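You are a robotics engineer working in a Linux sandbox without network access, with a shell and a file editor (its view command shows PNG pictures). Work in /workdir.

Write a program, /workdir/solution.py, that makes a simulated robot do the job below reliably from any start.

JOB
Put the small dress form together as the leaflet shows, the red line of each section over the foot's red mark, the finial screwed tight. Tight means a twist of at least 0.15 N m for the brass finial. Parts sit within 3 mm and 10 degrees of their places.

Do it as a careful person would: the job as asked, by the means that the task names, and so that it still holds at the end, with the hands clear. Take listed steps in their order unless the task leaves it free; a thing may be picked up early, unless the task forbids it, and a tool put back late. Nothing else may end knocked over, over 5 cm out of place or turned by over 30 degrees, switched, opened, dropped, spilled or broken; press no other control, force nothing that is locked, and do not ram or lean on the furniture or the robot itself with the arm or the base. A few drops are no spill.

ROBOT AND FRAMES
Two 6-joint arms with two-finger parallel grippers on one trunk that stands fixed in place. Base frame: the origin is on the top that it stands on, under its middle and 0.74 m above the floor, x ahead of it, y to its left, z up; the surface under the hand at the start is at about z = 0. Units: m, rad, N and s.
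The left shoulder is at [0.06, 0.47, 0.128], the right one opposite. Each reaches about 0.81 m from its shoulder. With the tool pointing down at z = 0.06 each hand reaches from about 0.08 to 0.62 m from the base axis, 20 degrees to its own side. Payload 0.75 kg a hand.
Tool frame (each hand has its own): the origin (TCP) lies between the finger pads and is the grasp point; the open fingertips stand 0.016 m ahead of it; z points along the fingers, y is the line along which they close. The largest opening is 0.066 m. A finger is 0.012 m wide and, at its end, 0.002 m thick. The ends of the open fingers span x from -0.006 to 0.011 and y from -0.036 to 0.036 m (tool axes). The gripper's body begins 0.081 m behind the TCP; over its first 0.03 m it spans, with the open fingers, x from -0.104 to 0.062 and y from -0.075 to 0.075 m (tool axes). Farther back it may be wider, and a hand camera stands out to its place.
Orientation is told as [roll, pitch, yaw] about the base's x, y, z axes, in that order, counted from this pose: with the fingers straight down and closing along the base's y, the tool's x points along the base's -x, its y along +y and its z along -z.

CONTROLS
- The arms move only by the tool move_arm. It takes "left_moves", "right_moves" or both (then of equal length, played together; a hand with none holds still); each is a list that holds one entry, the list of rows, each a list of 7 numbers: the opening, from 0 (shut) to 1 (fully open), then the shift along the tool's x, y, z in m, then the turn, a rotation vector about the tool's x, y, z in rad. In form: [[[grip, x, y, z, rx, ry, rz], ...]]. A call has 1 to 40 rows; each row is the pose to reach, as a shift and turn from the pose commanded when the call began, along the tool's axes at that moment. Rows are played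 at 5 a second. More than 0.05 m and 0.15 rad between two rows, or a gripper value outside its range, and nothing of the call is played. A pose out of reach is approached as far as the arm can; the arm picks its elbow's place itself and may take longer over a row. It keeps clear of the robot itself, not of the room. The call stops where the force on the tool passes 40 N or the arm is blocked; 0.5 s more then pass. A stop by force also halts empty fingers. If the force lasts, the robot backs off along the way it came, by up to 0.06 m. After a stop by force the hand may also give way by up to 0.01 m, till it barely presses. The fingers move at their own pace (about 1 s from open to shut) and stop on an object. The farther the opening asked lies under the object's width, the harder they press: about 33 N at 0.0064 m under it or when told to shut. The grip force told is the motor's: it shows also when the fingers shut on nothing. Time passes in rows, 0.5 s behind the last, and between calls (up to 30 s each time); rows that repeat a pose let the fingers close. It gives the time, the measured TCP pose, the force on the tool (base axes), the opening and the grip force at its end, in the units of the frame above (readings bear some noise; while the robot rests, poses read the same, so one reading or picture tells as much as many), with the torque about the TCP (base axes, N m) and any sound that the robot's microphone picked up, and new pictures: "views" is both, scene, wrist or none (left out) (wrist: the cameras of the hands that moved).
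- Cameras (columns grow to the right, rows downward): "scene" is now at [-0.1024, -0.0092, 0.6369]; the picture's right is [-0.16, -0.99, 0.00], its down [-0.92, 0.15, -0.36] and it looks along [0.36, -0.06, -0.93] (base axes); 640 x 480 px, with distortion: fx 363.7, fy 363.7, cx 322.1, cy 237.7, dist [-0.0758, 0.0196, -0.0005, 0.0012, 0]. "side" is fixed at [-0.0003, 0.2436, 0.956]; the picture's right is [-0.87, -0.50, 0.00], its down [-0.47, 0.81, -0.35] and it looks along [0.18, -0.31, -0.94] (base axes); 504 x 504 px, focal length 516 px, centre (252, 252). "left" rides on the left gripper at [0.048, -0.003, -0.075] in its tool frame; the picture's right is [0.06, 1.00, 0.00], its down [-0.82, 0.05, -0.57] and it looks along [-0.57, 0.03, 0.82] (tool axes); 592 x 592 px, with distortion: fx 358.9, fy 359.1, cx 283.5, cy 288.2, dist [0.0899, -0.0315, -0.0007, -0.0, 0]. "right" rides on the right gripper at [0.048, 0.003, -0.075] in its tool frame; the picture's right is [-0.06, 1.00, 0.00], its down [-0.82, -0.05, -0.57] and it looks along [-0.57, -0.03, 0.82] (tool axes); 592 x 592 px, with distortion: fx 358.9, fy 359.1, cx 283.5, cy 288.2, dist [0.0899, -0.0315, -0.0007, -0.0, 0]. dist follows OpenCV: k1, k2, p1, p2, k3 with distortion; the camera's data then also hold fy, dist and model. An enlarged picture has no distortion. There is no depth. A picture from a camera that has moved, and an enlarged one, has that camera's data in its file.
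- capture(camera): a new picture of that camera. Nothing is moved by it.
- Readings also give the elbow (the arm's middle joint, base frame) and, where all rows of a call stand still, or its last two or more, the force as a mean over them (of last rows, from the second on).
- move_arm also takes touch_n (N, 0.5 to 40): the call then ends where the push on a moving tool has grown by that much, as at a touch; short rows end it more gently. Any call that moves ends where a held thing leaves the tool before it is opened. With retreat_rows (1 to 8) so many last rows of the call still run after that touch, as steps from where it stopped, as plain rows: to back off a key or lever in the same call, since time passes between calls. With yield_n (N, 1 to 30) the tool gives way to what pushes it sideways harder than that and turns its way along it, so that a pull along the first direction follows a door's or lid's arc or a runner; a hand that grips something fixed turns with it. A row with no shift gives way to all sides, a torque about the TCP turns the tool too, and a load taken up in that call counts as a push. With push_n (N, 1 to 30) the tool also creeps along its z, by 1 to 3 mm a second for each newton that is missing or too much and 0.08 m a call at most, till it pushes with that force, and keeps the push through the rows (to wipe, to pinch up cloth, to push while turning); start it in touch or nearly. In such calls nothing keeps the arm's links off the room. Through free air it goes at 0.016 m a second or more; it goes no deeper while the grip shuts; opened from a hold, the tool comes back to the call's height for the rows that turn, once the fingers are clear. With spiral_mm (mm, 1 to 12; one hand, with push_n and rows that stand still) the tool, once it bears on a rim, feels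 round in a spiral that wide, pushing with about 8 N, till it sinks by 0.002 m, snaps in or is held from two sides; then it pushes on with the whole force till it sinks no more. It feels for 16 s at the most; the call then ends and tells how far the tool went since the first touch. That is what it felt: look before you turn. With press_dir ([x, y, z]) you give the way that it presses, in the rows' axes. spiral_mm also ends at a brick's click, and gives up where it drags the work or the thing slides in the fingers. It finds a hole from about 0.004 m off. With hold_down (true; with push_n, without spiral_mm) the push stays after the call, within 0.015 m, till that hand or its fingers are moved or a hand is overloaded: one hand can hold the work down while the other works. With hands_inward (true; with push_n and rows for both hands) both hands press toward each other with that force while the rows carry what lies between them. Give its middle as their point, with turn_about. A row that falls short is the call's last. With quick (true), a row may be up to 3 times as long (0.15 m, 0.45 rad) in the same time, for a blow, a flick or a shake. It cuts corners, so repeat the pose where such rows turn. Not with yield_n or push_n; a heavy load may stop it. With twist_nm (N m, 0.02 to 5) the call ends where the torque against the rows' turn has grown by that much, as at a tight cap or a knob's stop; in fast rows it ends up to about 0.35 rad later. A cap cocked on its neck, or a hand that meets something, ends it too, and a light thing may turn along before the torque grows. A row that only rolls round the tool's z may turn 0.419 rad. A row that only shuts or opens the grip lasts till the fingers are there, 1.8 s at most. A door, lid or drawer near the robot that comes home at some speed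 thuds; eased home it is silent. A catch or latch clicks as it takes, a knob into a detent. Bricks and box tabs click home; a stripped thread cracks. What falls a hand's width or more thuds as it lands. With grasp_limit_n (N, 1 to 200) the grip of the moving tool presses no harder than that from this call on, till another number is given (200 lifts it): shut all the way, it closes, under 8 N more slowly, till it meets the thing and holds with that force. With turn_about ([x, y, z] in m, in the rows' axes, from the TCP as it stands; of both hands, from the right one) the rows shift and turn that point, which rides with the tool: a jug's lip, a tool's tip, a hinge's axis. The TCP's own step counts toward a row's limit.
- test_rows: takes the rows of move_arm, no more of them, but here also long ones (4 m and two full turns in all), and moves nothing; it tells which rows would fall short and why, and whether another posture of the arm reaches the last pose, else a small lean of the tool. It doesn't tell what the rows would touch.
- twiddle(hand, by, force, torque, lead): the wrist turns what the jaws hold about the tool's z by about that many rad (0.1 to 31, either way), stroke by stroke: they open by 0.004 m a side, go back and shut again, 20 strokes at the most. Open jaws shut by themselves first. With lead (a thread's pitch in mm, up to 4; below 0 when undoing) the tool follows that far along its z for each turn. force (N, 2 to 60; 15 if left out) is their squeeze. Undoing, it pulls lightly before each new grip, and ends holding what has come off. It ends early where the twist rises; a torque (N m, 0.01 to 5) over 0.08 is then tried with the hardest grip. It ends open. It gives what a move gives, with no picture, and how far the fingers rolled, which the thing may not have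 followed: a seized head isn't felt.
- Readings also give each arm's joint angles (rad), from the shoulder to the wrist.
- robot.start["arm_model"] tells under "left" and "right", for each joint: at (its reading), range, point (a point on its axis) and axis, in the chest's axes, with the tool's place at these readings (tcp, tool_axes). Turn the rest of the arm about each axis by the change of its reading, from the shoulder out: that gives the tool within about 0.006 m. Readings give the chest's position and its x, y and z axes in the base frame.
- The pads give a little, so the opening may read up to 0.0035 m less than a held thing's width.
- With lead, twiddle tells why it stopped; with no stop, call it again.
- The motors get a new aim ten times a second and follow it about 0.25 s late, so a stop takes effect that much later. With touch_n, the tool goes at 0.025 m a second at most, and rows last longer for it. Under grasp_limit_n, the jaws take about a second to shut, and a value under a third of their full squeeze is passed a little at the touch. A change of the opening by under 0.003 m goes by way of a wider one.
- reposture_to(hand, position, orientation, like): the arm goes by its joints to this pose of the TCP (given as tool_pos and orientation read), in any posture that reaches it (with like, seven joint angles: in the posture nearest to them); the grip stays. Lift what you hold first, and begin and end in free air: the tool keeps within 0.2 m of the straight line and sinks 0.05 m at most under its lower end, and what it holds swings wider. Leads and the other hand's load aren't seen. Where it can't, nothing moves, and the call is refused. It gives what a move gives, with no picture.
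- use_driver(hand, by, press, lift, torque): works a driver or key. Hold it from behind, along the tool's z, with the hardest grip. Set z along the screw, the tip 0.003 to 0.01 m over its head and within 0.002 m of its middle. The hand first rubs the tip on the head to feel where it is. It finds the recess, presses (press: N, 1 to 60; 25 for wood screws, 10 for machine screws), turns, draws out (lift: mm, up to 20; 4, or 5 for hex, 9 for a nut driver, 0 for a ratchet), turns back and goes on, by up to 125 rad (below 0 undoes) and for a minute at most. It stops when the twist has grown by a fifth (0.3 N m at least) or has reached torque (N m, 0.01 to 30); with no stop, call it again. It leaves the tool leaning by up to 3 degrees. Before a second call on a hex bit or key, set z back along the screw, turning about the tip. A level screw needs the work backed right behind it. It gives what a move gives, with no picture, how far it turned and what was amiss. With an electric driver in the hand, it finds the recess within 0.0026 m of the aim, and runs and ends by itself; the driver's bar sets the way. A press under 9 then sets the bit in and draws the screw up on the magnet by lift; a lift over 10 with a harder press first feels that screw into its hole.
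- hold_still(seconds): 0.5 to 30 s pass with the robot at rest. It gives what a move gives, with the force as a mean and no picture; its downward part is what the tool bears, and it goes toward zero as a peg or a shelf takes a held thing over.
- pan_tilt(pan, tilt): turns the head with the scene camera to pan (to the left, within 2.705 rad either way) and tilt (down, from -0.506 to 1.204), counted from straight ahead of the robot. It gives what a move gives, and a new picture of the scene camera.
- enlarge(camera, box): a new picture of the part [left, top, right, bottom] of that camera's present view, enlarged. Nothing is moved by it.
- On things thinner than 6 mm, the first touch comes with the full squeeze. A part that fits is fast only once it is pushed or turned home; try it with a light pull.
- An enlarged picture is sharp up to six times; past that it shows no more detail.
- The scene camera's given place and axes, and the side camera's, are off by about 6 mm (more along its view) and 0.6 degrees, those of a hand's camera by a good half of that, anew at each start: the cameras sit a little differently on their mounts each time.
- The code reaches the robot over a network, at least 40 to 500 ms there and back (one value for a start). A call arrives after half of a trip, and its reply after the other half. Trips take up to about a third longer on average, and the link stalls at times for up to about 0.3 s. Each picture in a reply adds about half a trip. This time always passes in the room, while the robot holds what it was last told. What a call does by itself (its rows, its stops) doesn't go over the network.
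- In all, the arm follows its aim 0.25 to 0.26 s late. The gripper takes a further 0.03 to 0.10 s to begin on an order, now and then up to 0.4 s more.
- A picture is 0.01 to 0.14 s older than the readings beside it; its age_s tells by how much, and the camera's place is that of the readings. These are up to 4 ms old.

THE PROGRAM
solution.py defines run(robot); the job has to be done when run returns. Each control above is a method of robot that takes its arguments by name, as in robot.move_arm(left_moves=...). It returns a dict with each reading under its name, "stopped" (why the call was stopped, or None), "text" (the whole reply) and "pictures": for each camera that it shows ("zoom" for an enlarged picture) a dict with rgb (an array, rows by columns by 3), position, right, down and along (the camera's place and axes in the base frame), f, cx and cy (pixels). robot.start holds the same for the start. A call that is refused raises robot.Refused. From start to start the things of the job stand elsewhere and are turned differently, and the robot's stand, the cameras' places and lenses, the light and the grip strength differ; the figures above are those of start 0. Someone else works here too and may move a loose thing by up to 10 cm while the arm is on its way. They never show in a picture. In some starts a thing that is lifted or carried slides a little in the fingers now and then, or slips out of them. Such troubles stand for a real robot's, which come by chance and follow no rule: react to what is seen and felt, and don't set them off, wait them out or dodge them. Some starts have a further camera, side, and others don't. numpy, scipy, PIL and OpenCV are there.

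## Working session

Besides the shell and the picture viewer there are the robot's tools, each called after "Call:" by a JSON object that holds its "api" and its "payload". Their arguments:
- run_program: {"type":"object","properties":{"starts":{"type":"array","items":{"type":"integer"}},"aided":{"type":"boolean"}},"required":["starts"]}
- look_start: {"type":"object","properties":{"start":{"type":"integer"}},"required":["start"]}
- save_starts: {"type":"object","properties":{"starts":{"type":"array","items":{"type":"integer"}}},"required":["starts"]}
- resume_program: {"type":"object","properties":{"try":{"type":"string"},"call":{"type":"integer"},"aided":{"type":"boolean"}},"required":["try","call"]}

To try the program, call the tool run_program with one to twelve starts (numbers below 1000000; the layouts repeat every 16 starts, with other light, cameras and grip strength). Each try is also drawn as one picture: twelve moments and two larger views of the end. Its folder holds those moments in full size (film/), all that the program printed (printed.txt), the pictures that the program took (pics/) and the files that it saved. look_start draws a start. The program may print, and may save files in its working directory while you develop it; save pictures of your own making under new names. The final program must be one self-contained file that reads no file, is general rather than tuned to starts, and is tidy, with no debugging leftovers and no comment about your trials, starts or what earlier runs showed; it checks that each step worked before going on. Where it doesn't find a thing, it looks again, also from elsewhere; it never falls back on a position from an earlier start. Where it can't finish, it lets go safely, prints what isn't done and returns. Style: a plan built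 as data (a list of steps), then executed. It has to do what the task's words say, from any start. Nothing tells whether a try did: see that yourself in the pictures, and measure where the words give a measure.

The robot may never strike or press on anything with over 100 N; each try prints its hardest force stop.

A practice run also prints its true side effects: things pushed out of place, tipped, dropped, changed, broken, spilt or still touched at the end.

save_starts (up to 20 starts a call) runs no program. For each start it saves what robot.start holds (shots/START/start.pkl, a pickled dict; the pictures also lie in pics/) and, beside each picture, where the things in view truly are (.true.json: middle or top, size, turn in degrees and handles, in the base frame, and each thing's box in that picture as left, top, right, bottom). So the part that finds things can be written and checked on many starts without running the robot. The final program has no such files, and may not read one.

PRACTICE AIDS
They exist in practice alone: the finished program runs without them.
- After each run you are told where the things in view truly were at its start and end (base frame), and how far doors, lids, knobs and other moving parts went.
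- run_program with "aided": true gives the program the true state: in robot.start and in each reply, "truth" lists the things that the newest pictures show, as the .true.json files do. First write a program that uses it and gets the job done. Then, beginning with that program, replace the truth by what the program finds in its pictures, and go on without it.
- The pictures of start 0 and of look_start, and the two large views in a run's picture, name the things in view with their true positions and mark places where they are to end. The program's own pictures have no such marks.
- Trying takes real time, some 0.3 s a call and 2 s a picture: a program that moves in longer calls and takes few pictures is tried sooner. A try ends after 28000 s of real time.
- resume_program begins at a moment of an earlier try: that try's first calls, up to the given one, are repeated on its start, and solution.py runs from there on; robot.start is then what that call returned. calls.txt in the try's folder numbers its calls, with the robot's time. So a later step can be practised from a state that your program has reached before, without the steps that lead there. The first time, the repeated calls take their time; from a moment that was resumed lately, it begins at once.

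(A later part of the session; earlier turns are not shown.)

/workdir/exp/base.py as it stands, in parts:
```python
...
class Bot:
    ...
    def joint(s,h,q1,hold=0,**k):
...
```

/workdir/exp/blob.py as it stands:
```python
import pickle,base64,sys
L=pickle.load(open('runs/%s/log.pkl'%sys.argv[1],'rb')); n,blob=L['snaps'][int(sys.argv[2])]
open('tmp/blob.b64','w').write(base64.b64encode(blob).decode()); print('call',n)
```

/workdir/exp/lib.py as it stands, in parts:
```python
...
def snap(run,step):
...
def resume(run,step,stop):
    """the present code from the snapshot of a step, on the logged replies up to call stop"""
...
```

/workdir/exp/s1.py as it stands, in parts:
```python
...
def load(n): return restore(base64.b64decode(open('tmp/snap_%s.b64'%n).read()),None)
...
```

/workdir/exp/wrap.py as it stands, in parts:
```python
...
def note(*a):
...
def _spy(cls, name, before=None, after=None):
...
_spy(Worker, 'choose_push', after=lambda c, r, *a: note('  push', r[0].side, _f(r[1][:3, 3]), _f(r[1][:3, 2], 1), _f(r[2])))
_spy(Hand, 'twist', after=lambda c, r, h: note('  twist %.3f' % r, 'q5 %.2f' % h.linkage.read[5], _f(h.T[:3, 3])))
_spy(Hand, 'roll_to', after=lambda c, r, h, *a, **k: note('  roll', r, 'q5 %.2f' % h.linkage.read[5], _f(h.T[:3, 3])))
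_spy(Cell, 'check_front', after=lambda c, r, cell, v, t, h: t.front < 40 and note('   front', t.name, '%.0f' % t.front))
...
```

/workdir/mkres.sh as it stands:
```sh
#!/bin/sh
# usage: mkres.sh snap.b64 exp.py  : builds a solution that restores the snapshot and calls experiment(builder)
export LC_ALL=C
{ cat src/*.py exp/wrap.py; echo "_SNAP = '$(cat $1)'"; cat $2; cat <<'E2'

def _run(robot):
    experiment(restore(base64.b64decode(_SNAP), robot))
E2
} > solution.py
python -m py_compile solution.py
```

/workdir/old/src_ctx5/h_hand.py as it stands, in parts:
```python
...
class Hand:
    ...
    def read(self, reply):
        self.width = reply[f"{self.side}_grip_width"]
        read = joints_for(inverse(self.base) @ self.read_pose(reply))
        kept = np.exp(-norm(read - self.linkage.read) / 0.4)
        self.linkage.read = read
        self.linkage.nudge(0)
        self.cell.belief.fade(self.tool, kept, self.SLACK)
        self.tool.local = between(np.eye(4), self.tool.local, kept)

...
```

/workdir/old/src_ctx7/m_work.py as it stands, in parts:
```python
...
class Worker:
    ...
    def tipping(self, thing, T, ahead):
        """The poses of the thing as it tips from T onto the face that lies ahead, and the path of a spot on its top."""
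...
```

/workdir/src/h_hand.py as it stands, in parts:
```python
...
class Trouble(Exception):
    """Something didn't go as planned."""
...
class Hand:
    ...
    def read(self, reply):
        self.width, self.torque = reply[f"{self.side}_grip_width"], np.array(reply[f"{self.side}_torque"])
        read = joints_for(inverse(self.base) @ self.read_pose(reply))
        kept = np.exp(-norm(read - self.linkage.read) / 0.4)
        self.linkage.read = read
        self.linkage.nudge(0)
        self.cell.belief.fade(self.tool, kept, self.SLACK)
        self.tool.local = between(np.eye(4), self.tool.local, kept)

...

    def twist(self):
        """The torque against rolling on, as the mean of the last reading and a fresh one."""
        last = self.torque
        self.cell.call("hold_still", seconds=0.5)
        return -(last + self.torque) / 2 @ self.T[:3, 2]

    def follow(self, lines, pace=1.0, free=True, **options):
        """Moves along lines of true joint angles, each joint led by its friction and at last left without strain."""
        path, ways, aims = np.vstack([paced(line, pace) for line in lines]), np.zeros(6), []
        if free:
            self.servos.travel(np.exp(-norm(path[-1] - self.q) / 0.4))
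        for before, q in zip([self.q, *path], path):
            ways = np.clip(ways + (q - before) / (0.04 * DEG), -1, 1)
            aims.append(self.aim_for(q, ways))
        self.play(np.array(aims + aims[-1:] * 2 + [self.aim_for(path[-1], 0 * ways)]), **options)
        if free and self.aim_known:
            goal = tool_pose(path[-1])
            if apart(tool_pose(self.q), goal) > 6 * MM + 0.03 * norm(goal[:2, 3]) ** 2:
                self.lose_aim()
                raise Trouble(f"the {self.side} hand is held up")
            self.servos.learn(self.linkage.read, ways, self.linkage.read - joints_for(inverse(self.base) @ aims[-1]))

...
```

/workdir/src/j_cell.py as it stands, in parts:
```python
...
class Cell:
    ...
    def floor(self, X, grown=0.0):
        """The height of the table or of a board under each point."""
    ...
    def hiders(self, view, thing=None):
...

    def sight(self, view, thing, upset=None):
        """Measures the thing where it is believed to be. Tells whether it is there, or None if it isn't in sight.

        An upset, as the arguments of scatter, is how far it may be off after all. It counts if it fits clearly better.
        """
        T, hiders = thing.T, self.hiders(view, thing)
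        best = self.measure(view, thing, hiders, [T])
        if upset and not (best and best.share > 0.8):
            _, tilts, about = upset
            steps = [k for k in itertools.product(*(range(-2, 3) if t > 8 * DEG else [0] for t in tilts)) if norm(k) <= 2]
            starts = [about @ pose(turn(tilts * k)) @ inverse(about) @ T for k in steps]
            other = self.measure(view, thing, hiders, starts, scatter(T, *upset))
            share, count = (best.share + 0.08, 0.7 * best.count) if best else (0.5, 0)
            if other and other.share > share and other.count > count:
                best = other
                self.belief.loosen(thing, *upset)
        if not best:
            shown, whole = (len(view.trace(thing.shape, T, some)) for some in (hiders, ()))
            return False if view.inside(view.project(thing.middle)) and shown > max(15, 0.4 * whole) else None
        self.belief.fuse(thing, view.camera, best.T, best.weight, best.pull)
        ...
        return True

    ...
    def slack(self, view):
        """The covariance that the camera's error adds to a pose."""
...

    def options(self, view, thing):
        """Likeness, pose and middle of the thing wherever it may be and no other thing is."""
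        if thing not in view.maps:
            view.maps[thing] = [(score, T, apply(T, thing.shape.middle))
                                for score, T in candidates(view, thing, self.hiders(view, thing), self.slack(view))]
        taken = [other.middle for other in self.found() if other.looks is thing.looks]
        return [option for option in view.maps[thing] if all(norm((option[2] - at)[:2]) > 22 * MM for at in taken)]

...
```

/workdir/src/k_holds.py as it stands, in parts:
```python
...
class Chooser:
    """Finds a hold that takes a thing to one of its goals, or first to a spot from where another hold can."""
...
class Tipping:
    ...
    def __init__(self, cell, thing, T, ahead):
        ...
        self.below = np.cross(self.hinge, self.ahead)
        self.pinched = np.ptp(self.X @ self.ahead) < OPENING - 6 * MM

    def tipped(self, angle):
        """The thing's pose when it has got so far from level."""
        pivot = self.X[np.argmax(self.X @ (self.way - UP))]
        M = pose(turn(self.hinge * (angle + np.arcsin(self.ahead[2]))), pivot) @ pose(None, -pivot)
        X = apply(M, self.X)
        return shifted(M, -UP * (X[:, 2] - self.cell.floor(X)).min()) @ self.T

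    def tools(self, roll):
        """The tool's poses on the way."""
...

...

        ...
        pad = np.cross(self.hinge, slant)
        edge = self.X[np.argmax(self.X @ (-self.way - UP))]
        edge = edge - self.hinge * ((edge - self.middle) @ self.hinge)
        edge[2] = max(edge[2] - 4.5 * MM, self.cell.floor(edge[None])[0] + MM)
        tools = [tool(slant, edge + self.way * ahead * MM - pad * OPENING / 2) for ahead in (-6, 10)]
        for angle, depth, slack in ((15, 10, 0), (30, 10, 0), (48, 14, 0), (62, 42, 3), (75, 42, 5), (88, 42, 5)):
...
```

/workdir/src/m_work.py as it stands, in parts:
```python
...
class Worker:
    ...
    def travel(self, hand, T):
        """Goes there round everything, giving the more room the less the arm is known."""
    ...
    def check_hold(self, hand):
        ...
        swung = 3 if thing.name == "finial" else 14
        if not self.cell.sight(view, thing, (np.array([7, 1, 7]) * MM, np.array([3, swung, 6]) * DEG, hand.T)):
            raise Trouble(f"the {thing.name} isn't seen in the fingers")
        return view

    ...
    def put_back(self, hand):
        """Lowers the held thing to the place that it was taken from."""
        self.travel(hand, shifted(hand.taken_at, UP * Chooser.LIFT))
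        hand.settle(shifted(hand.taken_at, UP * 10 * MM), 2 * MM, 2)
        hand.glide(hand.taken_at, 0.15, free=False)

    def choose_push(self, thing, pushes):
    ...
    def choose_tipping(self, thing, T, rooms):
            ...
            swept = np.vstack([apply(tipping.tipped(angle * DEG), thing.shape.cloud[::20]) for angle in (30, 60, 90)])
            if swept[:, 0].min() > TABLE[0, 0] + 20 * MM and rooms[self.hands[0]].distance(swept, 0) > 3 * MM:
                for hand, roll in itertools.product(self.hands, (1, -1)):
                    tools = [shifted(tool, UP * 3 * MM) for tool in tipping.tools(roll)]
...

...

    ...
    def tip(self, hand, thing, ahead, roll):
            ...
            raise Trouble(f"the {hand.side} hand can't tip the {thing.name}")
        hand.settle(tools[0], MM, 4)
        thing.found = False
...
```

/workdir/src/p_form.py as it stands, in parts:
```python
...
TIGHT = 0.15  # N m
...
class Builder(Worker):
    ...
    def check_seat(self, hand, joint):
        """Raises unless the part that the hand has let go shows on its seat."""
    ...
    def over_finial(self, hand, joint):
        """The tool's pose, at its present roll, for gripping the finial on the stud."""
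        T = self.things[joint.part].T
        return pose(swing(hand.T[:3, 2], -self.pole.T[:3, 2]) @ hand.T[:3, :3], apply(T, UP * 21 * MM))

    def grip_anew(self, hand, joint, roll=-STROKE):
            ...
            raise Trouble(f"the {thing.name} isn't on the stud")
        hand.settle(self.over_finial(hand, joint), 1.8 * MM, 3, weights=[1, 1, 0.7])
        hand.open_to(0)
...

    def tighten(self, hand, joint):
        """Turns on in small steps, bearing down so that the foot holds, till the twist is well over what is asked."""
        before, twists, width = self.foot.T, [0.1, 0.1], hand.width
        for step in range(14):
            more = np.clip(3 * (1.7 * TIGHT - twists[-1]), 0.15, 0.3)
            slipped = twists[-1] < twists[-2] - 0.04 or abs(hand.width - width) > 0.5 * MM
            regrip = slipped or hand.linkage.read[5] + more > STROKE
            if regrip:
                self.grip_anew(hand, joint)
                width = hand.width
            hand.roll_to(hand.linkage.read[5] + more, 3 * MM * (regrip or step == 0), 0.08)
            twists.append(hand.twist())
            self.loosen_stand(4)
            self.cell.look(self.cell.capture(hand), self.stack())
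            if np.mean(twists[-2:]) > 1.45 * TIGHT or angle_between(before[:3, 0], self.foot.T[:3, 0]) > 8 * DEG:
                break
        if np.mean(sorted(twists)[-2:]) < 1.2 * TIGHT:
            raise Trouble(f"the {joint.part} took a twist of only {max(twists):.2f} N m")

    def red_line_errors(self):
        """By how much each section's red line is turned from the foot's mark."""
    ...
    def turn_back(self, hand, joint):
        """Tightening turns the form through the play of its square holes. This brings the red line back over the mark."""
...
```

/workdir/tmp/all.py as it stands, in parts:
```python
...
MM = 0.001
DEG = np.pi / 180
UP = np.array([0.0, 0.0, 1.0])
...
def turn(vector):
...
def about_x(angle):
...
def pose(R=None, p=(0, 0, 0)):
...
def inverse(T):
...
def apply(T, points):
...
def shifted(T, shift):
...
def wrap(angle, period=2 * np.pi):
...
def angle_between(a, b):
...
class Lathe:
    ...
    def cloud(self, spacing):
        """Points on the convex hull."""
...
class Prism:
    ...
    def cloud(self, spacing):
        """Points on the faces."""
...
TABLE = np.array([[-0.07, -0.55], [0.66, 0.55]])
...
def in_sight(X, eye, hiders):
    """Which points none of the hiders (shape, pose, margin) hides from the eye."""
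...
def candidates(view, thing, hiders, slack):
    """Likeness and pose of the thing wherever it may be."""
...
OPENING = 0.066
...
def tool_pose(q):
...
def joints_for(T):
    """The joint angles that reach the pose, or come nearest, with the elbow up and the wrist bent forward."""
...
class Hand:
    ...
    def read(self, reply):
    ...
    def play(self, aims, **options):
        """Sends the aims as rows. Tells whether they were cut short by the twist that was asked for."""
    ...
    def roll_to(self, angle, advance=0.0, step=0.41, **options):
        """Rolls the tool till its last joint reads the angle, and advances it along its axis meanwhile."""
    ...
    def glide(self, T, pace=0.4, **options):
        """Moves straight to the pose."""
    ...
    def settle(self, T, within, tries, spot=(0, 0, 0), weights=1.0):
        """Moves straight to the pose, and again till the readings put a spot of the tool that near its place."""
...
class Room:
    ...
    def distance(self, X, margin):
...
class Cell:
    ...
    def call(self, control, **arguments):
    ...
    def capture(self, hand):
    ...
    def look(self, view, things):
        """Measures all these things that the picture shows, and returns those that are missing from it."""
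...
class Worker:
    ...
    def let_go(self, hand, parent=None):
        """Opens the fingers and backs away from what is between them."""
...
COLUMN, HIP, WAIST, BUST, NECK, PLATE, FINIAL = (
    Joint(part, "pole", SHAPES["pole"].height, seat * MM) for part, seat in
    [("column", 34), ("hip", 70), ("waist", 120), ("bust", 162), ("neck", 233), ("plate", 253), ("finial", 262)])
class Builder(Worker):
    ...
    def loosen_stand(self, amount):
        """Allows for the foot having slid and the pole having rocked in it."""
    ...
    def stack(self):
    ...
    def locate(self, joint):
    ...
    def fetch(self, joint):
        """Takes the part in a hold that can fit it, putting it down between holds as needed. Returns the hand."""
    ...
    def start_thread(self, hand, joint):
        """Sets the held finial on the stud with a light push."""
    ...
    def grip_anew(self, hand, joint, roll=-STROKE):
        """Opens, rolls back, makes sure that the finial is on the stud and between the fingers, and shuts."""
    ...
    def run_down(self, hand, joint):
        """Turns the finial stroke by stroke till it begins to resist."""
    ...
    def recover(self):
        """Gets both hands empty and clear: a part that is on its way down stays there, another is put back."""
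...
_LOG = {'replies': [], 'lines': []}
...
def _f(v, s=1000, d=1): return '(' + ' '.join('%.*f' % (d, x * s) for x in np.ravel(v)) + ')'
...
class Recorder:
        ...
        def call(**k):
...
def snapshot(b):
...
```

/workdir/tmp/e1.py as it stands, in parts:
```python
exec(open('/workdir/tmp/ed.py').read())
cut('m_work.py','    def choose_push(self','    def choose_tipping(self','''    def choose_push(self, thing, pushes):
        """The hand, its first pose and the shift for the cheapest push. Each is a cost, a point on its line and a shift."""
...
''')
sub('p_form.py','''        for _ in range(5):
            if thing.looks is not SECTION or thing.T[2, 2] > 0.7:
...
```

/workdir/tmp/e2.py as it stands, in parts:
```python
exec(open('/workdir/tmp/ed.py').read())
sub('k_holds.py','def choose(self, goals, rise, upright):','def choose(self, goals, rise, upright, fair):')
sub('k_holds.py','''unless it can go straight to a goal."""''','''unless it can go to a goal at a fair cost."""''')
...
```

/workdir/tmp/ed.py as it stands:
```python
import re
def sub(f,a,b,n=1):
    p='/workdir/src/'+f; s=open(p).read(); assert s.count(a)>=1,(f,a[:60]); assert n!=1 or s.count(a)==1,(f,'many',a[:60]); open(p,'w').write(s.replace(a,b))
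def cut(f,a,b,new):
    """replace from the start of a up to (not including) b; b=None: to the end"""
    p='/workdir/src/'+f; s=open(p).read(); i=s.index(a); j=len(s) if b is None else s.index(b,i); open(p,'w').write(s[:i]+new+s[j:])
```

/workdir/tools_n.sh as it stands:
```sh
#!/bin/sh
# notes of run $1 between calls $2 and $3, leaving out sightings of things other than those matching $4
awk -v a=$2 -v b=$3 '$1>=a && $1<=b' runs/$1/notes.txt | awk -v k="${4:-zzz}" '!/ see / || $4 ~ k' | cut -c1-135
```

```bash
cd /workdir && export LC_ALL=C OMP_NUM_THREADS=1; cp -r src old/src_ctx8; cat > tmp/e.py <<'EOF'
exec(open('/workdir/tmp/ed.py').read())
# (a) scoop only over open floor
sub('k_holds.py','''        self.pinched = np.ptp(self.X @ self.ahead) < OPENING - 6 * MM
''','''        self.pinched = np.ptp(self.X @ self.ahead) < OPENING - 6 * MM
        edge = self.X[np.argmax(self.X @ (-self.way - UP))]
        self.edge = edge - self.hinge * ((edge - self.middle) @ self.hinge)

    def open_to_fingers(self):
        """Tells whether no board lies in the way of the finger that has to go under the thing."""
        lane = self.edge - np.outer(np.arange(-10, 50, 5) * MM, self.way)
        return self.pinched or self.cell.floor(lane, 12 * MM).max() < self.edge[2] - 5 * MM
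''')
sub('k_holds.py','''        edge = self.X[np.argmax(self.X @ (-self.way - UP))]
        edge = edge - self.hinge * ((edge - self.middle) @ self.hinge)
        edge[2] = max(edge[2] - 4.5 * MM, self.cell.floor(edge[None])[0] + MM)
''','''        edge = np.r_[self.edge[:2], max(self.edge[2] - 4.5 * MM, self.cell.floor(self.edge[None])[0] + MM)]
''')
sub('m_work.py','''            if swept[:, 0].min() > TABLE[0, 0] + 20 * MM and rooms[self.hands[0]].distance(swept, 0) > 3 * MM:
''','''            free = swept[:, 0].min() > TABLE[0, 0] + 20 * MM and rooms[self.hands[0]].distance(swept, 0) > 3 * MM
            if free and tipping.open_to_fingers():
''')
sub('m_work.py','hand.settle(tools[0], MM, 4)','hand.settle(tools[0], MM, 3)')
# (c) leaflet drawings
sub('j_cell.py','''            view.maps[thing] = [(score, T, apply(T, thing.shape.middle))
                                for score, T in candidates(view, thing, self.hiders(view, thing), self.slack(view))]
''','''            view.maps[thing] = [(score, T, apply(T, thing.shape.middle))
                                for score, T in candidates(view, thing, self.hiders(view, thing), self.slack(view))
                                if not self.drawn(view, thing, T)]
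''')
sub('j_cell.py','''    def options(self, view, thing):
''','''    def drawn(self, view, thing, T):
        """Tells whether what looks like the thing in this pose is rather one of the leaflet's drawings."""
        leaflet, X = self.things["leaflet"], apply(T, thing.shape.cloud[::len(thing.shape.cloud) // 100 + 1])
        return leaflet.found and in_sight(X, view.eye, [(leaflet.shape, leaflet.T, 8 * MM)]).mean() < 0.7

    def options(self, view, thing):
''')
# far slides
sub('j_cell.py','''    def sight(self, view, thing, upset=None):
        """Measures the thing where it is believed to be. Tells whether it is there, or None if it isn't in sight.

        An upset, as the arguments of scatter, is how far it may be off after all. It counts if it fits clearly better.
        """''','''    def sight(self, view, thing, upset=None, sunk=(0,)):
        """Measures the thing where it is believed to be. Tells whether it is there, or None if it isn't in sight.

        An upset, as the arguments of scatter, is how far it may be off after all. It counts if it fits clearly better,
        and is tried with the thing sunk by each of these depths.
        """''')
sub('j_cell.py','''            starts = [about @ pose(turn(tilts * k)) @ inverse(about) @ T for k in steps]
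''','''            starts = [shifted(about @ pose(turn(tilts * k)) @ inverse(about) @ T, -UP * z) for k in steps for z in sunk]
''')
sub('m_work.py','''        if not self.cell.sight(view, thing, (np.array([7, 1, 7]) * MM, np.array([3, swung, 6]) * DEG, hand.T)):
''','''        upset = np.array([7, 1, 7]) * MM, np.array([3, swung, 6]) * DEG, hand.T
        if not self.cell.sight(view, thing, upset, np.array([0, 8, 16]) * MM):
''')
sub('m_work.py','''        """Lowers the held thing to the place that it was taken from."""
        self.travel(hand, shifted(hand.taken_at, UP * Chooser.LIFT))
        hand.settle(shifted(hand.taken_at, UP * 10 * MM), 2 * MM, 2)
        hand.glide(hand.taken_at, 0.15, free=False)
''','''        """Lowers the held thing to the place that it was taken from, or till it touches."""
        self.travel(hand, shifted(hand.taken_at, UP * Chooser.LIFT))
        hand.glide(hand.taken_at, 0.15, free=False, touch_n=12)
''')
EOF
python tmp/e.py; ./build.sh; cat exp/replay.py; cat > tmp/q.py <<'EOF'
exec(open('exp/lib.py').read())
import types
for run,step,stop in (('020_start52',6,106),('019_start52',6,0)):
    if not stop: continue
    b=resume(run,step,stop); print('\n'.join(_LOG['lines'][-4:]))
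b=snap('020_start53',8); t=b.things['bust']; v=types.SimpleNamespace(eye=b.cell.scene.T[:3,3]); lf=b.things['leaflet']
print(lf.T[:3,3],lf.found)
for dx in (0,-.01,-.02,-.03,-.04):
    T=pose(about_x(100*DEG)); T=shifted(T,np.array([.491+dx,-.298,.038])-apply(T,t.shape.middle)); print(dx,b.cell.drawn(v,t,T))
EOF
python tmp/q.py
```

```text
# usage: R=replay('runs/xxx',stop=N)  -> runs the present source on the logged replies up to call N; builder in _last['builder']
import sys,glob,json,pickle,os; sys.path.insert(0,'/workdir')
_src=''.join(open(f).read() for f in sorted(glob.glob('/workdir/src/*.py')))
if os.environ.get('OLD'): _src=open(os.environ['OLD']+'/solution.py').read()
else: _src+=(open(os.environ['EXTRA']).read() if os.environ.get('EXTRA') else '')+open('/workdir/exp/wrap.py').read()
open('/workdir/tmp/all.py','w').write(_src); exec(compile(_src,'/workdir/tmp/all.py','exec'))
exec('from tools_m'+open('/workdir/exp/dev.py').read().split('from tools_m')[1])
class Stop(BaseException): pass
class Replay:
    class Refused(Exception): pass
    def __init__(s,d,stop):
        s.d,s.stop,s.n=d,stop,0; s.log=pickle.load(open(d+'/log.pkl','rb')); s.files=sorted(glob.glob(d+'/pics/[0-9]*.png')); s.start=s.fill(s.log['start'],0)
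    def fill(s,r,n):
        for c,p in r.get('pictures',{}).items(): f=next(f for f in s.files if f.endswith(c+'.png')); s.files.remove(f); p['rgb']=cv2.imread(f)[:,:,::-1].copy(); s.last=f
        return r
    def __getattr__(s,name):
        def call(**k):
            if s.n>=min(s.stop,len(s.log['replies'])): raise Stop
            nm,kk,r=s.log['replies'][s.n]; s.n+=1
            if nm!=name or k.keys()!=kk.keys(): print('DIVERGED at',s.n,nm,name); raise Stop
            if 'refused' in r: s.skipped=s.__dict__.get('skipped',0)+1; raise s.Refused(r['refused'])
            return s.fill(r,s.n-s.__dict__.get('skipped',0))
        return call
VIEWS=[]
_spy(View,'__init__',after=lambda c,r,v,*a:(VIEWS.append(v),VIEWS.__delitem__(slice(0,-4))))
def replay(d,stop=10**6):
    try: run(Replay(d,stop))
    except Stop: pass
    return _last['builder']
def overlay(b,view,s=1):
    c=b.cell; im=None
    for t in c.found(): im=draw(view,[(t.shape,t.T)],c.hiders(view,t),s,im=im)
    return im
104 SET_DOWN left  5s
105   move left 1 to (139 198 72) err (-0.4 -0.4 -0.7)(-0.0 -0.1 0.1) F (-1 -1 -1)
106    see hand hip True 0.88 n230 d1.1 first 0.16 (-0.3 -1.1 -15.6)(6.9 -4.3 -0.5)
106    see hand waist True 0.59 n29 d0.8 (0.9 0.7 -0.3)(0.0 -0.1 0.1)
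[ 0.558 -0.203  0.   ] True
0 True
-0.01 True
-0.02 True
-0.03 True
-0.04 False
```

```bash
cd /workdir && export LC_ALL=C OMP_NUM_THREADS=1; python exp/blob.py 019_start62 11; cat > exp/x_torque.py <<'EOF'

def readings(hand, n=6):
    T, F = [], []
    for _ in range(n):
        r = hand.cell.call("hold_still", seconds=0.5)
        T.append(-hand.torque @ hand.T[:3, 2]); F.append(hand.T[:3, :3].T @ r[hand.side + '_ft_force'])
    return np.mean(T), np.mean(F, 0)
def truth(b, hand):
    view = b.cell.capture(hand)
    t = {x['name']: x for x in _LOG['replies'][-1][2]['truth']}
    b.loosen_stand(4); b.cell.look(view, b.stack())
    f, p, o = (t.get(n, {}).get('yaw', np.nan) for n in ('brass finial', 'square pole', 'iron foot'))
    return 'ang %.0f pole %.0f foot %.0f' % ((p - f) % 360, p, o) + ' rel' + _f(apply(inverse(hand.T), apply(b.things['finial'].T, UP * 16.5 * MM)))
def show(b, hand, tag, n=6):
    T, F = readings(hand, n)
    print(tag, 'q5 %.2f T %.3f' % (hand.linkage.read[5], T), _f(F, 1, 0), 'w%.1f' % (hand.width * 1000), truth(b, hand))
    return T
EOF
cat exp/x_torque.py > tmp/x.py; cat >> tmp/x.py <<'EOF'
def experiment(b):
    b.locate(FINIAL); hand = b.fetch(FINIAL); b.start_thread(hand, FINIAL); b.run_down(hand, FINIAL)
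    _LOG.setdefault('snaps', {})[99] = (len(_LOG['replies']), snapshot(b)); print('snap at', len(_LOG['replies']))
    show(b, hand, 'stop')
    if hand.linkage.read[5] > 0.5: b.grip_anew(hand, FINIAL); show(b, hand, 'regrip')
    for k in range(16):
        hand.roll_to(joints_for(inverse(hand.base) @ hand.aim)[5] + 0.12, 0, 0.04); show(b, hand, 'step')
EOF
./mkres.sh tmp/blob.b64 tmp/x.py
```

```text
call 321
```

Call:
{"api": "resume_program", "payload": {"try": "019_start62", "call": 321, "aided": true}}

```text
start 62: the program ran to its end; ended at 934 s after 16 calls; force stops 1, the hardest at 40 N; side effects: none; picture: runs/028_start62/film.png
truly, at the start (base frame, m): iron foot middle [0.238, -0.02, 0.02], turned -3.0 degrees; square pole middle [0.144, -0.302, 0.028], turned 88.0 degrees; wooden column middle [0.277, -0.127, 0.018], turned -62.0 degrees; hip section middle [0.3, 0.271, 0.033], turned -37.0 degrees; waist section middle [0.093, 0.14, 0.029], turned 130.0 degrees; bust section middle [0.16, 0.246, 0.044], turned -92.0 degrees; neck piece middle [0.332, -0.193, 0.01], turned -126.0 degrees; neck plate middle [0.021, 0.322, 0.009], turned 159.0 degrees; brass finial middle [0.141, -0.166, 0.023], turned -170.0 degrees; dress form leaflet middle [0.508, -0.086, 0.133], turned -94.0 degrees; pole board middle [0.148, -0.242, 0.011], turned -92.0 degrees; section board middle [0.163, 0.216, 0.004], turned -92.0 degrees; yellow t-shirt middle [0.372, -0.494, 0.009], its own corners (two of the hem, then the upper outer ends) [[0.438, -0.373, 0.002], [0.431, -0.374, 0.016], [0.509, -0.475, 0.009], [0.519, -0.485, 0.01]], the middle of its top edge [0.276, -0.397, 0.023], 32% lying open
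truly, at the end (base frame, m): iron foot middle [0.218, -0.056, 0.02], turned -3.0 degrees; square pole middle [0.219, -0.056, 0.146], turned 86.0 degrees; wooden column middle [0.219, -0.055, 0.062], turned 85.0 degrees; hip section middle [0.219, -0.055, 0.105], turned -4.0 degrees; waist section middle [0.218, -0.057, 0.151], turned -5.0 degrees; bust section middle [0.218, -0.06, 0.208], turned -3.0 degrees; neck piece middle [0.219, -0.056, 0.253], turned -7.0 degrees; neck plate middle [0.218, -0.056, 0.268], turned -4.0 degrees; brass finial middle [0.141, -0.166, 0.023], turned -170.0 degrees; pole board middle [0.148, -0.242, 0.011], turned -92.0 degrees; pink scarf middle [0.395, 0.458, 0.018], its own corners [[0.434, 0.434, 0.001], [0.495, 0.54, 0.001], [0.3, 0.551, 0.001], [0.266, 0.391, 0.001]], 37% lying open; dress form leaflet middle [0.508, -0.086, 0.133], turned -94.0 degrees; section board middle [0.163, 0.216, 0.004], turned -92.0 degrees; yellow t-shirt middle [0.372, -0.494, 0.009], its own corners (two of the hem, then the upper outer ends) [[0.438, -0.373, 0.002], [0.431, -0.374, 0.016], [0.509, -0.475, 0.009], [0.519, -0.485, 0.01]], the middle of its top edge [0.276, -0.397, 0.023], 32% lying open
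EXC Trouble('the finial leans otherwise than it seemed')
calls 16 real 1006s cpu 18s troubles 1
```

```bash
cd /workdir && export LC_ALL=C OMP_NUM_THREADS=1; cat exp/x_torque.py > tmp/x.py; cat >> tmp/x.py <<'EOF'
def experiment(b):
    for _ in range(5):
        try:
            b.locate(FINIAL); hand = b.fetch(FINIAL); b.start_thread(hand, FINIAL); b.run_down(hand, FINIAL); break
        except Trouble as t: print(t); b.recover()
    _LOG.setdefault('snaps', {})[99] = (len(_LOG['replies']), snapshot(b)); print('snap at', len(_LOG['replies']))
    show(b, hand, 'stop')
    if hand.linkage.read[5] > 0.5: b.grip_anew(hand, FINIAL); show(b, hand, 'regrip')
    for k in range(16):
        hand.roll_to(joints_for(inverse(hand.base) @ hand.aim)[5] + 0.12, 0, 0.04); show(b, hand, 'step')
EOF
./mkres.sh tmp/blob.b64 tmp/x.py; ./tools_n.sh 028_start62 0 30 finial
```

```text
  0 CHECK_TABLE 920s
  2    see scene finial True 0.79 n34 d0.4 (0.0 -0.0 -0.0)(-0.0 -0.1 -0.0)
  2 FETCH finial 924s
  2 BRING_WITHIN_REACH finial 924s
  2   awkward finial inf
  2 PUSH foot  924s
  2 CHOOSE_PUSH foot  924s
  2   push left (274.2 54.1 15.6) (-0.4 -0.6 -0.7) (-21.0 -36.4 0.0)
  3   grip left 0.0 -> 0.0
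  4   move left 1 to (294 88 55) err (0.0 -0.2 0.9)(-0.2 -0.2 -0.1) F (-1 -0 0)
  5    see hand finial True 0.58 n60 d0.6 (-0.4 0.1 0.7)(-0.0 0.0 2.4)
  6   move left 1 to (273 55 17) err (-0.4 0.5 0.8)(0.1 0.2 0.0) F (-1 0 -1)
  7   move left 1 to (257 16 14) err (8.1 4.4 -1.7)(0.3 -0.7 0.6) F (3 8 1)
  8   move left 1 to (254 9 14) err (8.6 5.1 -1.8)(0.2 -0.7 0.7) F (3 7 0)
  9   move left 1 to (269 38 41) err (-0.2 -0.7 -1.7)(0.0 0.2 -0.1) F (-0 -1 -0)
 11   move left 1 to (329 470 279) err (-1.3 0.1 0.5)(0.1 -0.3 0.0) F (-1 0 -1)
 12   grip left 66.0 -> 66.0
 13 STAND_UP finial 993s
 13  choose finial right angle 0 (0.0 0.0 19.0) direct
 13 PICK  finial  994s
 13 APPROACH  finial 994s
 14   grip right 44.7 -> 44.3
 15   move right 2 to (138 -161 82) err (-0.8 -0.7 -0.4)(-0.1 0.2 0.0) F (0 0 -0)
 16    see hand finial True 0.86 n70 d0.6 first 0.71 (1.2 0.7 -2.7)(2.6 -17.0 -0.1)
 16 TROUBLE the finial leans otherwise than it seemed
 16 Traceback (most recent call last):
```

Call:
{"api": "resume_program", "payload": {"try": "019_start62", "call": 321, "aided": true}}

```text
start 62: the program ran to its end; ended at 1263 s after 201 calls; force stops 0; side effects: form finial is still touched; picture: runs/029_start62/film.png
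truly, at the start (base frame, m): iron foot middle [0.238, -0.02, 0.02], turned -3.0 degrees; square pole middle [0.144, -0.302, 0.028], turned 88.0 degrees; wooden column middle [0.277, -0.127, 0.018], turned -62.0 degrees; hip section middle [0.3, 0.271, 0.033], turned -37.0 degrees; waist section middle [0.093, 0.14, 0.029], turned 130.0 degrees; bust section middle [0.16, 0.246, 0.044], turned -92.0 degrees; neck piece middle [0.332, -0.193, 0.01], turned -126.0 degrees; neck plate middle [0.021, 0.322, 0.009], turned 159.0 degrees; brass finial middle [0.141, -0.166, 0.023], turned -170.0 degrees; dress form leaflet middle [0.508, -0.086, 0.133], turned -94.0 degrees; pole board middle [0.148, -0.242, 0.011], turned -92.0 degrees; section board middle [0.163, 0.216, 0.004], turned -92.0 degrees; yellow t-shirt middle [0.372, -0.494, 0.009], its own corners (two of the hem, then the upper outer ends) [[0.438, -0.373, 0.002], [0.431, -0.374, 0.016], [0.509, -0.475, 0.009], [0.519, -0.485, 0.01]], the middle of its top edge [0.276, -0.397, 0.023], 32% lying open
truly, at the end (base frame, m): iron foot middle [0.211, -0.055, 0.02], turned -13.0 degrees; square pole middle [0.219, -0.05, 0.147], turned 77.0 degrees; wooden column middle [0.214, -0.053, 0.063], turned 75.0 degrees; hip section middle [0.217, -0.051, 0.106], turned -15.0 degrees; waist section middle [0.219, -0.05, 0.152], turned -17.0 degrees; bust section middle [0.221, -0.051, 0.208], turned -14.0 degrees; neck piece middle [0.225, -0.045, 0.253], turned -17.0 degrees; neck plate middle [0.226, -0.045, 0.268], turned -15.0 degrees; brass finial middle [0.227, -0.044, 0.287], turned 123.0 degrees; pink scarf middle [0.395, 0.458, 0.018], its own corners [[0.434, 0.434, 0.001], [0.495, 0.54, 0.001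], [0.3, 0.551, 0.001], [0.266, 0.391, 0.001]], 37% lying open; pole board middle [0.148, -0.242, 0.011], turned -92.0 degrees; dress form leaflet middle [0.508, -0.086, 0.133], turned -94.0 degrees; section board middle [0.163, 0.216, 0.004], turned -92.0 degrees
snap at 73
stop q5 -1.50 T -0.012 (0 -1 -3) w26.0 ang 258 pole 90 foot -3 rel(-0.1 -0.3 5.9)
step q5 -1.38 T 0.040 (-0 -1 -3) w26.0 ang 258 pole 83 foot -3 rel(-0.1 -0.2 5.9)
step q5 -1.27 T 0.063 (1 2 -0) w25.7 ang 260 pole 82 foot -3 rel(-1.0 -0.2 6.1)
step q5 -1.14 T 0.093 (0 -0 -2) w25.7 ang 264 pole 82 foot -3 rel(-1.6 -0.1 6.0)
step q5 -1.02 T 0.108 (1 1 -0) w25.7 ang 266 pole 81 foot -4 rel(-2.4 -0.2 6.0)
step q5 -0.91 T 0.107 (-0 -1 -3) w25.7 ang 272 pole 81 foot -4 rel(-2.6 -0.1 6.0)
step q5 -0.79 T 0.124 (1 1 -0) w25.7 ang 279 pole 81 foot -5 rel(-2.8 -0.1 6.0)
step q5 -0.67 T 0.105 (1 0 -1) w25.7 ang 283 pole 79 foot -7 rel(-2.8 -0.1 5.9)
step q5 -0.54 T 0.119 (2 1 -0) w25.7 ang 287 pole 77 foot -8 rel(-3.0 -0.1 6.0)
step q5 -0.43 T 0.111 (1 0 -1) w25.4 ang 289 pole 78 foot -8 rel(-4.4 -0.1 6.0)
step q5 -0.31 T 0.054 (-0 0 -2) w24.2 ang 289 pole 79 foot -8 rel(-6.3 -0.2 6.2)
step q5 -0.19 T 0.138 (1 0 -1) w23.2 ang 291 pole 79 foot -9 rel(-8.3 -0.0 6.3)
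step q5 -0.07 T 0.128 (2 -0 -0) w22.9 ang 297 pole 79 foot -9 rel(-8.5 0.0 6.4)
step q5 0.06 T 0.118 (1 0 -1) w22.9 ang 304 pole 78 foot -10 rel(-8.7 0.1 6.4)
step q5 0.17 T 0.133 (1 1 -0) w22.9 ang 307 pole 75 foot -12 rel(-8.9 0.1 6.5)
step q5 0.30 T 0.135 (-1 1 -3) w22.6 ang 314 pole 75 foot -13 rel(-9.1 0.1 6.6)
EXC Trouble('the right hand was stopped in row 4 (right hand): the held thing left the tool; the commanded pose is now the measured one')
calls 201 real 706s cpu 35s troubles 1
```

```bash
cd /workdir && export LC_ALL=C OMP_NUM_THREADS=1; python exp/blob.py 029_start62 99; sed -n '392,397p' runs/029_start62/calls.txt | cut -c1-120; cat exp/x_torque.py > tmp/x.py; cat >> tmp/x.py <<'EOF'
def stroke(b, hand, by, step, down, limit):
    b.grip_anew(hand, FINIAL)
    if down: hand.play(np.array([hand.aim @ pose(None, UP * down * MM)] * 2))
    q = hand.linkage.read[5]
    stopped = hand.roll_to(q + by, 0, step, twist_nm=limit); r = _LOG['replies'][-1][2]
    print('limit %.2f step %.2f down %.0f' % (limit, step, down), stopped, 'rolled %.2f T %.2f' % (hand.linkage.read[5] - q, r[hand.side + '_torque'][2]), _f(hand.T[:3, :3].T @ r[hand.side + '_ft_force'], 1, 0), 'w%.1f' % (hand.width * 1000), truth(b, hand))
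    return stopped
def experiment(b):
    hand = b.hands[1]
    for limit in (0.08, 0.11, 0.14, 0.17, 0.2, 0.23, 0.26):
        for k in range(3):
            if stroke(b, hand, 0.8, 0.06, 2, limit): break
        else: break
EOF
./mkres.sh tmp/blob.b64 tmp/x.py
```

```text
call 73
392 1077.0 s move_arm
393 1078.7 s move_arm
394 1081.1 s move_arm
395 1082.5 s hold_still
396 1084.0 s hold_still
397 1085.4 s hold_still
```

Call:
{"api": "resume_program", "payload": {"try": "029_start62", "call": 394, "aided": true}}

```text
start 62: the program ran to its end; ended at 1226 s after 78 calls; force stops 0; side effects: form plate is still touched; form finial is still touched; picture: runs/030_start62/film.png
truly, at the start (base frame, m): iron foot middle [0.238, -0.02, 0.02], turned -3.0 degrees; square pole middle [0.144, -0.302, 0.028], turned 88.0 degrees; wooden column middle [0.277, -0.127, 0.018], turned -62.0 degrees; hip section middle [0.3, 0.271, 0.033], turned -37.0 degrees; waist section middle [0.093, 0.14, 0.029], turned 130.0 degrees; bust section middle [0.16, 0.246, 0.044], turned -92.0 degrees; neck piece middle [0.332, -0.193, 0.01], turned -126.0 degrees; neck plate middle [0.021, 0.322, 0.009], turned 159.0 degrees; brass finial middle [0.141, -0.166, 0.023], turned -170.0 degrees; dress form leaflet middle [0.508, -0.086, 0.133], turned -94.0 degrees; pole board middle [0.148, -0.242, 0.011], turned -92.0 degrees; section board middle [0.163, 0.216, 0.004], turned -92.0 degrees; yellow t-shirt middle [0.372, -0.494, 0.009], its own corners (two of the hem, then the upper outer ends) [[0.438, -0.373, 0.002], [0.431, -0.374, 0.016], [0.509, -0.475, 0.009], [0.519, -0.485, 0.01]], the middle of its top edge [0.276, -0.397, 0.023], 32% lying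 open
truly, at the end (base frame, m): iron foot middle [0.208, -0.067, 0.02], turned -25.0 degrees; square pole middle [0.209, -0.066, 0.146], turned 59.0 degrees; hip section middle [0.209, -0.066, 0.105], turned -32.0 degrees; waist section middle [0.208, -0.067, 0.151], turned -34.0 degrees; bust section middle [0.206, -0.069, 0.207], turned -31.0 degrees; neck piece middle [0.209, -0.066, 0.252], turned -35.0 degrees; neck plate middle [0.208, -0.066, 0.267], turned -33.0 degrees; brass finial middle [0.209, -0.065, 0.286], turned 66.0 degrees; pink scarf middle [0.395, 0.458, 0.018], its own corners [[0.434, 0.434, 0.001], [0.495, 0.54, 0.001], [0.3, 0.551, 0.001], [0.266, 0.391, 0.001]], 37% lying open; pole board middle [0.148, -0.242, 0.011], turned -92.0 degrees; dress form leaflet middle [0.508, -0.086, 0.133], turned -94.0 degrees; section board middle [0.163, 0.216, 0.004], turned -92.0 degrees
limit 0.08 step 0.06 down 2 True rolled 0.13 T 0.03 (-1 1 -0) w25.7 ang 267 pole 82 foot -3 rel(-0.6 -0.2 3.2)
limit 0.11 step 0.06 down 2 True rolled 0.03 T -0.04 (-2 1 -0) w26.0 ang 266 pole 84 foot -3 rel(-0.4 0.1 2.6)
limit 0.14 step 0.06 down 2 True rolled 0.16 T -0.03 (-2 1 0) w26.0 ang 270 pole 82 foot -3 rel(-0.8 -0.1 1.8)
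limit 0.17 step 0.06 down 2 True rolled 0.67 T 0.00 (-1 2 -0) w25.7 ang 294 pole 81 foot -4 rel(-2.6 -0.2 3.2)
limit 0.20 step 0.06 down 2 True rolled 0.23 T 0.04 (-1 1 0) w25.7 ang 300 pole 80 foot -4 rel(0.3 0.0 3.1)
limit 0.23 step 0.06 down 2 False rolled 0.78 T 0.09 (4 -2 -8) w25.4 ang 312 pole 80 foot -4 rel(-4.0 -0.3 1.8)
limit 0.23 step 0.06 down 2 True rolled 0.54 T -0.02 (-1 1 -0) w25.7 ang 317 pole 81 foot -4 rel(-0.2 -0.1 2.2)
limit 0.26 step 0.06 down 2 False rolled 0.78 T 0.29 (1 1 -0) w23.9 ang 322 pole 67 foot -17 rel(-5.2 -0.0 -0.6)
limit 0.26 step 0.06 down 2 False rolled 0.78 T 0.25 (1 1 1) w24.2 ang 323 pole 62 foot -23 rel(-6.2 -0.1 0.9)
limit 0.26 step 0.06 down 2 False rolled 0.78 T 0.16 (-0 2 -0) w24.5 ang 353 pole 59 foot -25 rel(0.5 0.0 -1.0)
calls 78 real 574s cpu 11s troubles 0
```

```bash
cd /workdir && export LC_ALL=C OMP_NUM_THREADS=1; cat > tmp/e.py <<'EOF'
exec(open('/workdir/tmp/ed.py').read())
cut('p_form.py','    def tighten(self, hand, joint):','    def red_line_errors','''    def tighten(self, hand, joint):
        """Turns on in slow strokes, bearing down so that the foot holds, till the twist is well over what is asked.

        The margin is made smaller where the fingers or the foot slip first.
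        """
        before = self.foot.T
        for margin in (1.7, 1.7, 1.7, 1.6, 1.5, 1.4, 1.3, 1.3):
            self.grip_anew(hand, joint)
            if angle_between(before[:3, 0], self.foot.T[:3, 0]) > 10 * DEG:
                margin = 1.3
            hand.roll_to(hand.linkage.read[5], 3 * MM)
            resisted = hand.roll_to(hand.linkage.read[5] + 0.6, 0, 0.06, twist_nm=margin * TIGHT)
            self.loosen_stand(7)
            if resisted:
                return
        raise Trouble(f"the {joint.part} doesn't get tight")

''')
sub('p_form.py','apply(T, UP * 21 * MM))','apply(T, UP * 22.5 * MM))')
sub('p_form.py','hand.settle(self.over_finial(hand, joint), 1.8 * MM, 3, weights=[1, 1, 0.7])','hand.settle(self.over_finial(hand, joint), 1.7 * MM, 3)')
cut('h_hand.py','    def twist(self):','    def follow','')
sub('h_hand.py','''        self.width, self.torque = reply[f"{self.side}_grip_width"], np.array(reply[f"{self.side}_torque"])
''','''        self.width = reply[f"{self.side}_grip_width"]
''')
sub('h_hand.py','''        if free and self.aim_known:
            goal = tool_pose(path[-1])
            if apart''','''        goal = tool_pose(path[-1])
        if free and not self.aim_known:
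            self.aim = shifted(self.aim, np.clip((tool_pose(self.q) - goal)[:3, 3], -3 * MM, 3 * MM))
        elif free:
            if apart''')
s=open('/workdir/exp/wrap.py').read()
s='\n'.join(l for l in s.split('\n') if "_spy(Hand, 'twist'" not in l)
s=s.replace("note('  roll', r, 'q5 %.2f' % h.linkage.read[5], _f(h.T[:3, 3]))","note('  roll', r, k.get('twist_nm', ''), 'q5 %.2f' % h.linkage.read[5], _f(h.T[:3, 3]), 'T', _LOG['replies'][-1][2][h.side + '_torque'][2], 'F', _f(_LOG['replies'][-1][2][h.side + '_ft_force'], 1, 0), 'w%.1f' % (h.width * 1000))")
open('/workdir/exp/wrap.py','w').write(s)
EOF
python tmp/e.py; sed -i "s/T.append(-hand.torque @ hand.T\[:3, 2\])/T.append(r[hand.side + '_torque'][2])/" exp/x_torque.py; cat exp/x_torque.py > tmp/x.py; cat >> tmp/x.py <<'EOF'
def experiment(b):
    hand = b.hands[1]
    b.tighten(hand, FINIAL); print('tight', truth(b, hand)); b.turn_back(hand, FINIAL); b.let_go(hand); b.check_seat(hand, FINIAL)
EOF
./mkres.sh tmp/blob.b64 tmp/x.py
```

```text
(no output)
```

Call:
{"api": "resume_program", "payload": {"try": "029_start62", "call": 394, "aided": true}}

```text
start 62: the program ran to its end; ended at 1087 s after 4 calls; force stops 0; side effects: none; picture: runs/031_start62/film.png
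truly, at the start (base frame, m): iron foot middle [0.238, -0.02, 0.02], turned -3.0 degrees; square pole middle [0.144, -0.302, 0.028], turned 88.0 degrees; wooden column middle [0.277, -0.127, 0.018], turned -62.0 degrees; hip section middle [0.3, 0.271, 0.033], turned -37.0 degrees; waist section middle [0.093, 0.14, 0.029], turned 130.0 degrees; bust section middle [0.16, 0.246, 0.044], turned -92.0 degrees; neck piece middle [0.332, -0.193, 0.01], turned -126.0 degrees; neck plate middle [0.021, 0.322, 0.009], turned 159.0 degrees; brass finial middle [0.141, -0.166, 0.023], turned -170.0 degrees; dress form leaflet middle [0.508, -0.086, 0.133], turned -94.0 degrees; pole board middle [0.148, -0.242, 0.011], turned -92.0 degrees; section board middle [0.163, 0.216, 0.004], turned -92.0 degrees; yellow t-shirt middle [0.372, -0.494, 0.009], its own corners (two of the hem, then the upper outer ends) [[0.438, -0.373, 0.002], [0.431, -0.374, 0.016], [0.509, -0.475, 0.009], [0.519, -0.485, 0.01]], the middle of its top edge [0.276, -0.397, 0.023], 32% lying open
truly, at the end (base frame, m): iron foot middle [0.216, -0.058, 0.02], turned -3.0 degrees; hip section middle [0.215, -0.058, 0.105], turned -2.0 degrees; waist section middle [0.215, -0.06, 0.151], turned -4.0 degrees; bust section middle [0.215, -0.063, 0.207], turned -1.0 degrees; neck piece middle [0.215, -0.059, 0.253], turned -5.0 degrees; neck plate middle [0.215, -0.059, 0.267], turned -2.0 degrees; brass finial middle [0.215, -0.059, 0.287], turned -177.0 degrees; pink scarf middle [0.395, 0.458, 0.018], its own corners [[0.434, 0.434, 0.001], [0.495, 0.54, 0.001], [0.3, 0.551, 0.001], [0.266, 0.391, 0.001]], 37% lying open; pole board middle [0.148, -0.242, 0.011], turned -92.0 degrees; dress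 form leaflet middle [0.508, -0.086, 0.133], turned -94.0 degrees; section board middle [0.163, 0.216, 0.004], turned -92.0 degrees
EXC Trouble('move_arm was refused: row 1 steps farther than a row can; nothing moved')
calls 4 real 11s cpu 3s troubles 1
```

```bash
cd /workdir && export LC_ALL=C OMP_NUM_THREADS=1; head -16 runs/031_start62/notes.txt | cut -c1-150; python - <<'EOF'
import pickle,numpy as np
L=pickle.load(open('/workdir/runs/031_start62/log.pkl','rb'))
for nm,k,r in L['replies']:
    print(nm,np.round(k.get('right_moves',[[[0]]])[0][:2],3).tolist(),r.get('right_joint angles'),r.get('right_tool_pos'))
L=pickle.load(open('/workdir/runs/030_start62/log.pkl','rb'))
for nm,k,r in L['replies'][:5]:
    print(nm,np.round(k.get('right_moves',[[[0]]])[0][:2],3).tolist(),r.get('right_joint angles'),r.get('right_tool_pos'))
EOF
```

```text
  0 TIGHTEN right finial 2s
  0 GRIP_ANEW right finial 2s
  1   grip right 40.0 -> 40.0
  2   roll False  q5 -2.60 (213.7 -52.1 293.5) T 0.03 F (2 4 3) w40.0
  3    see hand foot True 0.51 n73 d1.3 (-0.1 0.4 -0.0)(-0.0 0.0 0.0)
  3    see hand bust True 0.64 n97 d0.9 (-0.0 -0.3 -0.3)(0.0 -0.2 5.2)
  3    see hand hip True 0.97 n36 d0.5 (-0.3 -0.2 0.0)(-0.0 0.1 0.2)
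  3    see hand plate True 0.89 n91 d0.5 (-0.0 -0.1 0.0)(0.0 -0.0 0.0)
  3    see hand finial True 0.79 n103 d1.1 (0.2 0.0 0.5)(-0.1 0.1 -0.0)
  3   height finial (0.4 0.4 1.0)(-0.5 0.9 0.2)
  4 move_arm REFUSED row 1 steps farther than a row can; nothing moved
  4 TROUBLE move_arm was refused: row 1 steps farther than a row can; nothing moved
  4 Traceback (most recent call last):
  File "solution.py", line 1226, in call
    reply = getattr(self.robot, control)(**arguments)
  File "solution.py", line 2464, in call
move_arm [[0.606, 0.0, 0.0, 0.0, 0.0, 0.0, 0.0], [0.606, 0.0, 0.0, 0.0, 0.0, 0.0, 0.0]] [1.19, 0.335, 0.0, 0.887, 0.038, 1.922, -1.344] [0.215, -0.0618, 0.2946]
move_arm [[0.606, 0.0, 0.0, 0.0, 0.0, -0.0, -0.316], [0.606, 0.0, 0.0, 0.0, 0.0, -0.0, -0.632]] [1.19, 0.335, 0.0, 0.888, 0.038, 1.92, -2.601] [0.2153, -0.0617, 0.2941]
capture [[0]] None None
move_arm [[0.606, 0.003, -0.001, 0.008, -0.009, -0.017, 0.152], [0.606, 0.002, -0.002, 0.007, -0.01, -0.018, 0.152]] None None
move_arm [[0.606, 0.0, 0.0, 0.0, 0.0, 0.0, 0.0], [0.606, 0.0, 0.0, 0.0, 0.0, 0.0, 0.0]] [1.19, 0.335, 0.0, 0.887, 0.038, 1.922, -1.344] [0.215, -0.0618, 0.2946]
move_arm [[0.606, 0.0, 0.0, 0.0, 0.0, -0.0, -0.316], [0.606, 0.0, 0.0, 0.0, 0.0, -0.0, -0.632]] [1.19, 0.335, 0.0, 0.888, 0.038, 1.92, -2.601] [0.2153, -0.0617, 0.2941]
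capture [[0]] None None
move_arm [[0.0, 0.0, 0.0, 0.0, 0.0, 0.0, 0.0], [0.0, 0.0, 0.0, 0.0, 0.0, 0.0, 0.0]] [1.19, 0.335, 0.0, 0.894, 0.037, 1.918, -2.609] [0.2154, -0.0622, 0.2929]
move_arm [[0.0, -0.0, 0.0, 0.002, 0.0, 0.0, 0.0], [0.0, -0.0, 0.0, 0.002, 0.0, 0.0, 0.0]] [1.19, 0.333, 0.0, 0.895, 0.037, 1.913, -2.609] [0.2155, -0.0619, 0.2928]
```

```bash
cd /workdir && export LC_ALL=C OMP_NUM_THREADS=1; sed -i 's/^    hand = b.hands\[1\]$/    hand = b.hands[1]; b.cell.call("hold_still", seconds=0.5); hand.lose_aim()/' tmp/x.py; ./mkres.sh tmp/blob.b64 tmp/x.py
```

```text
(no output)
```

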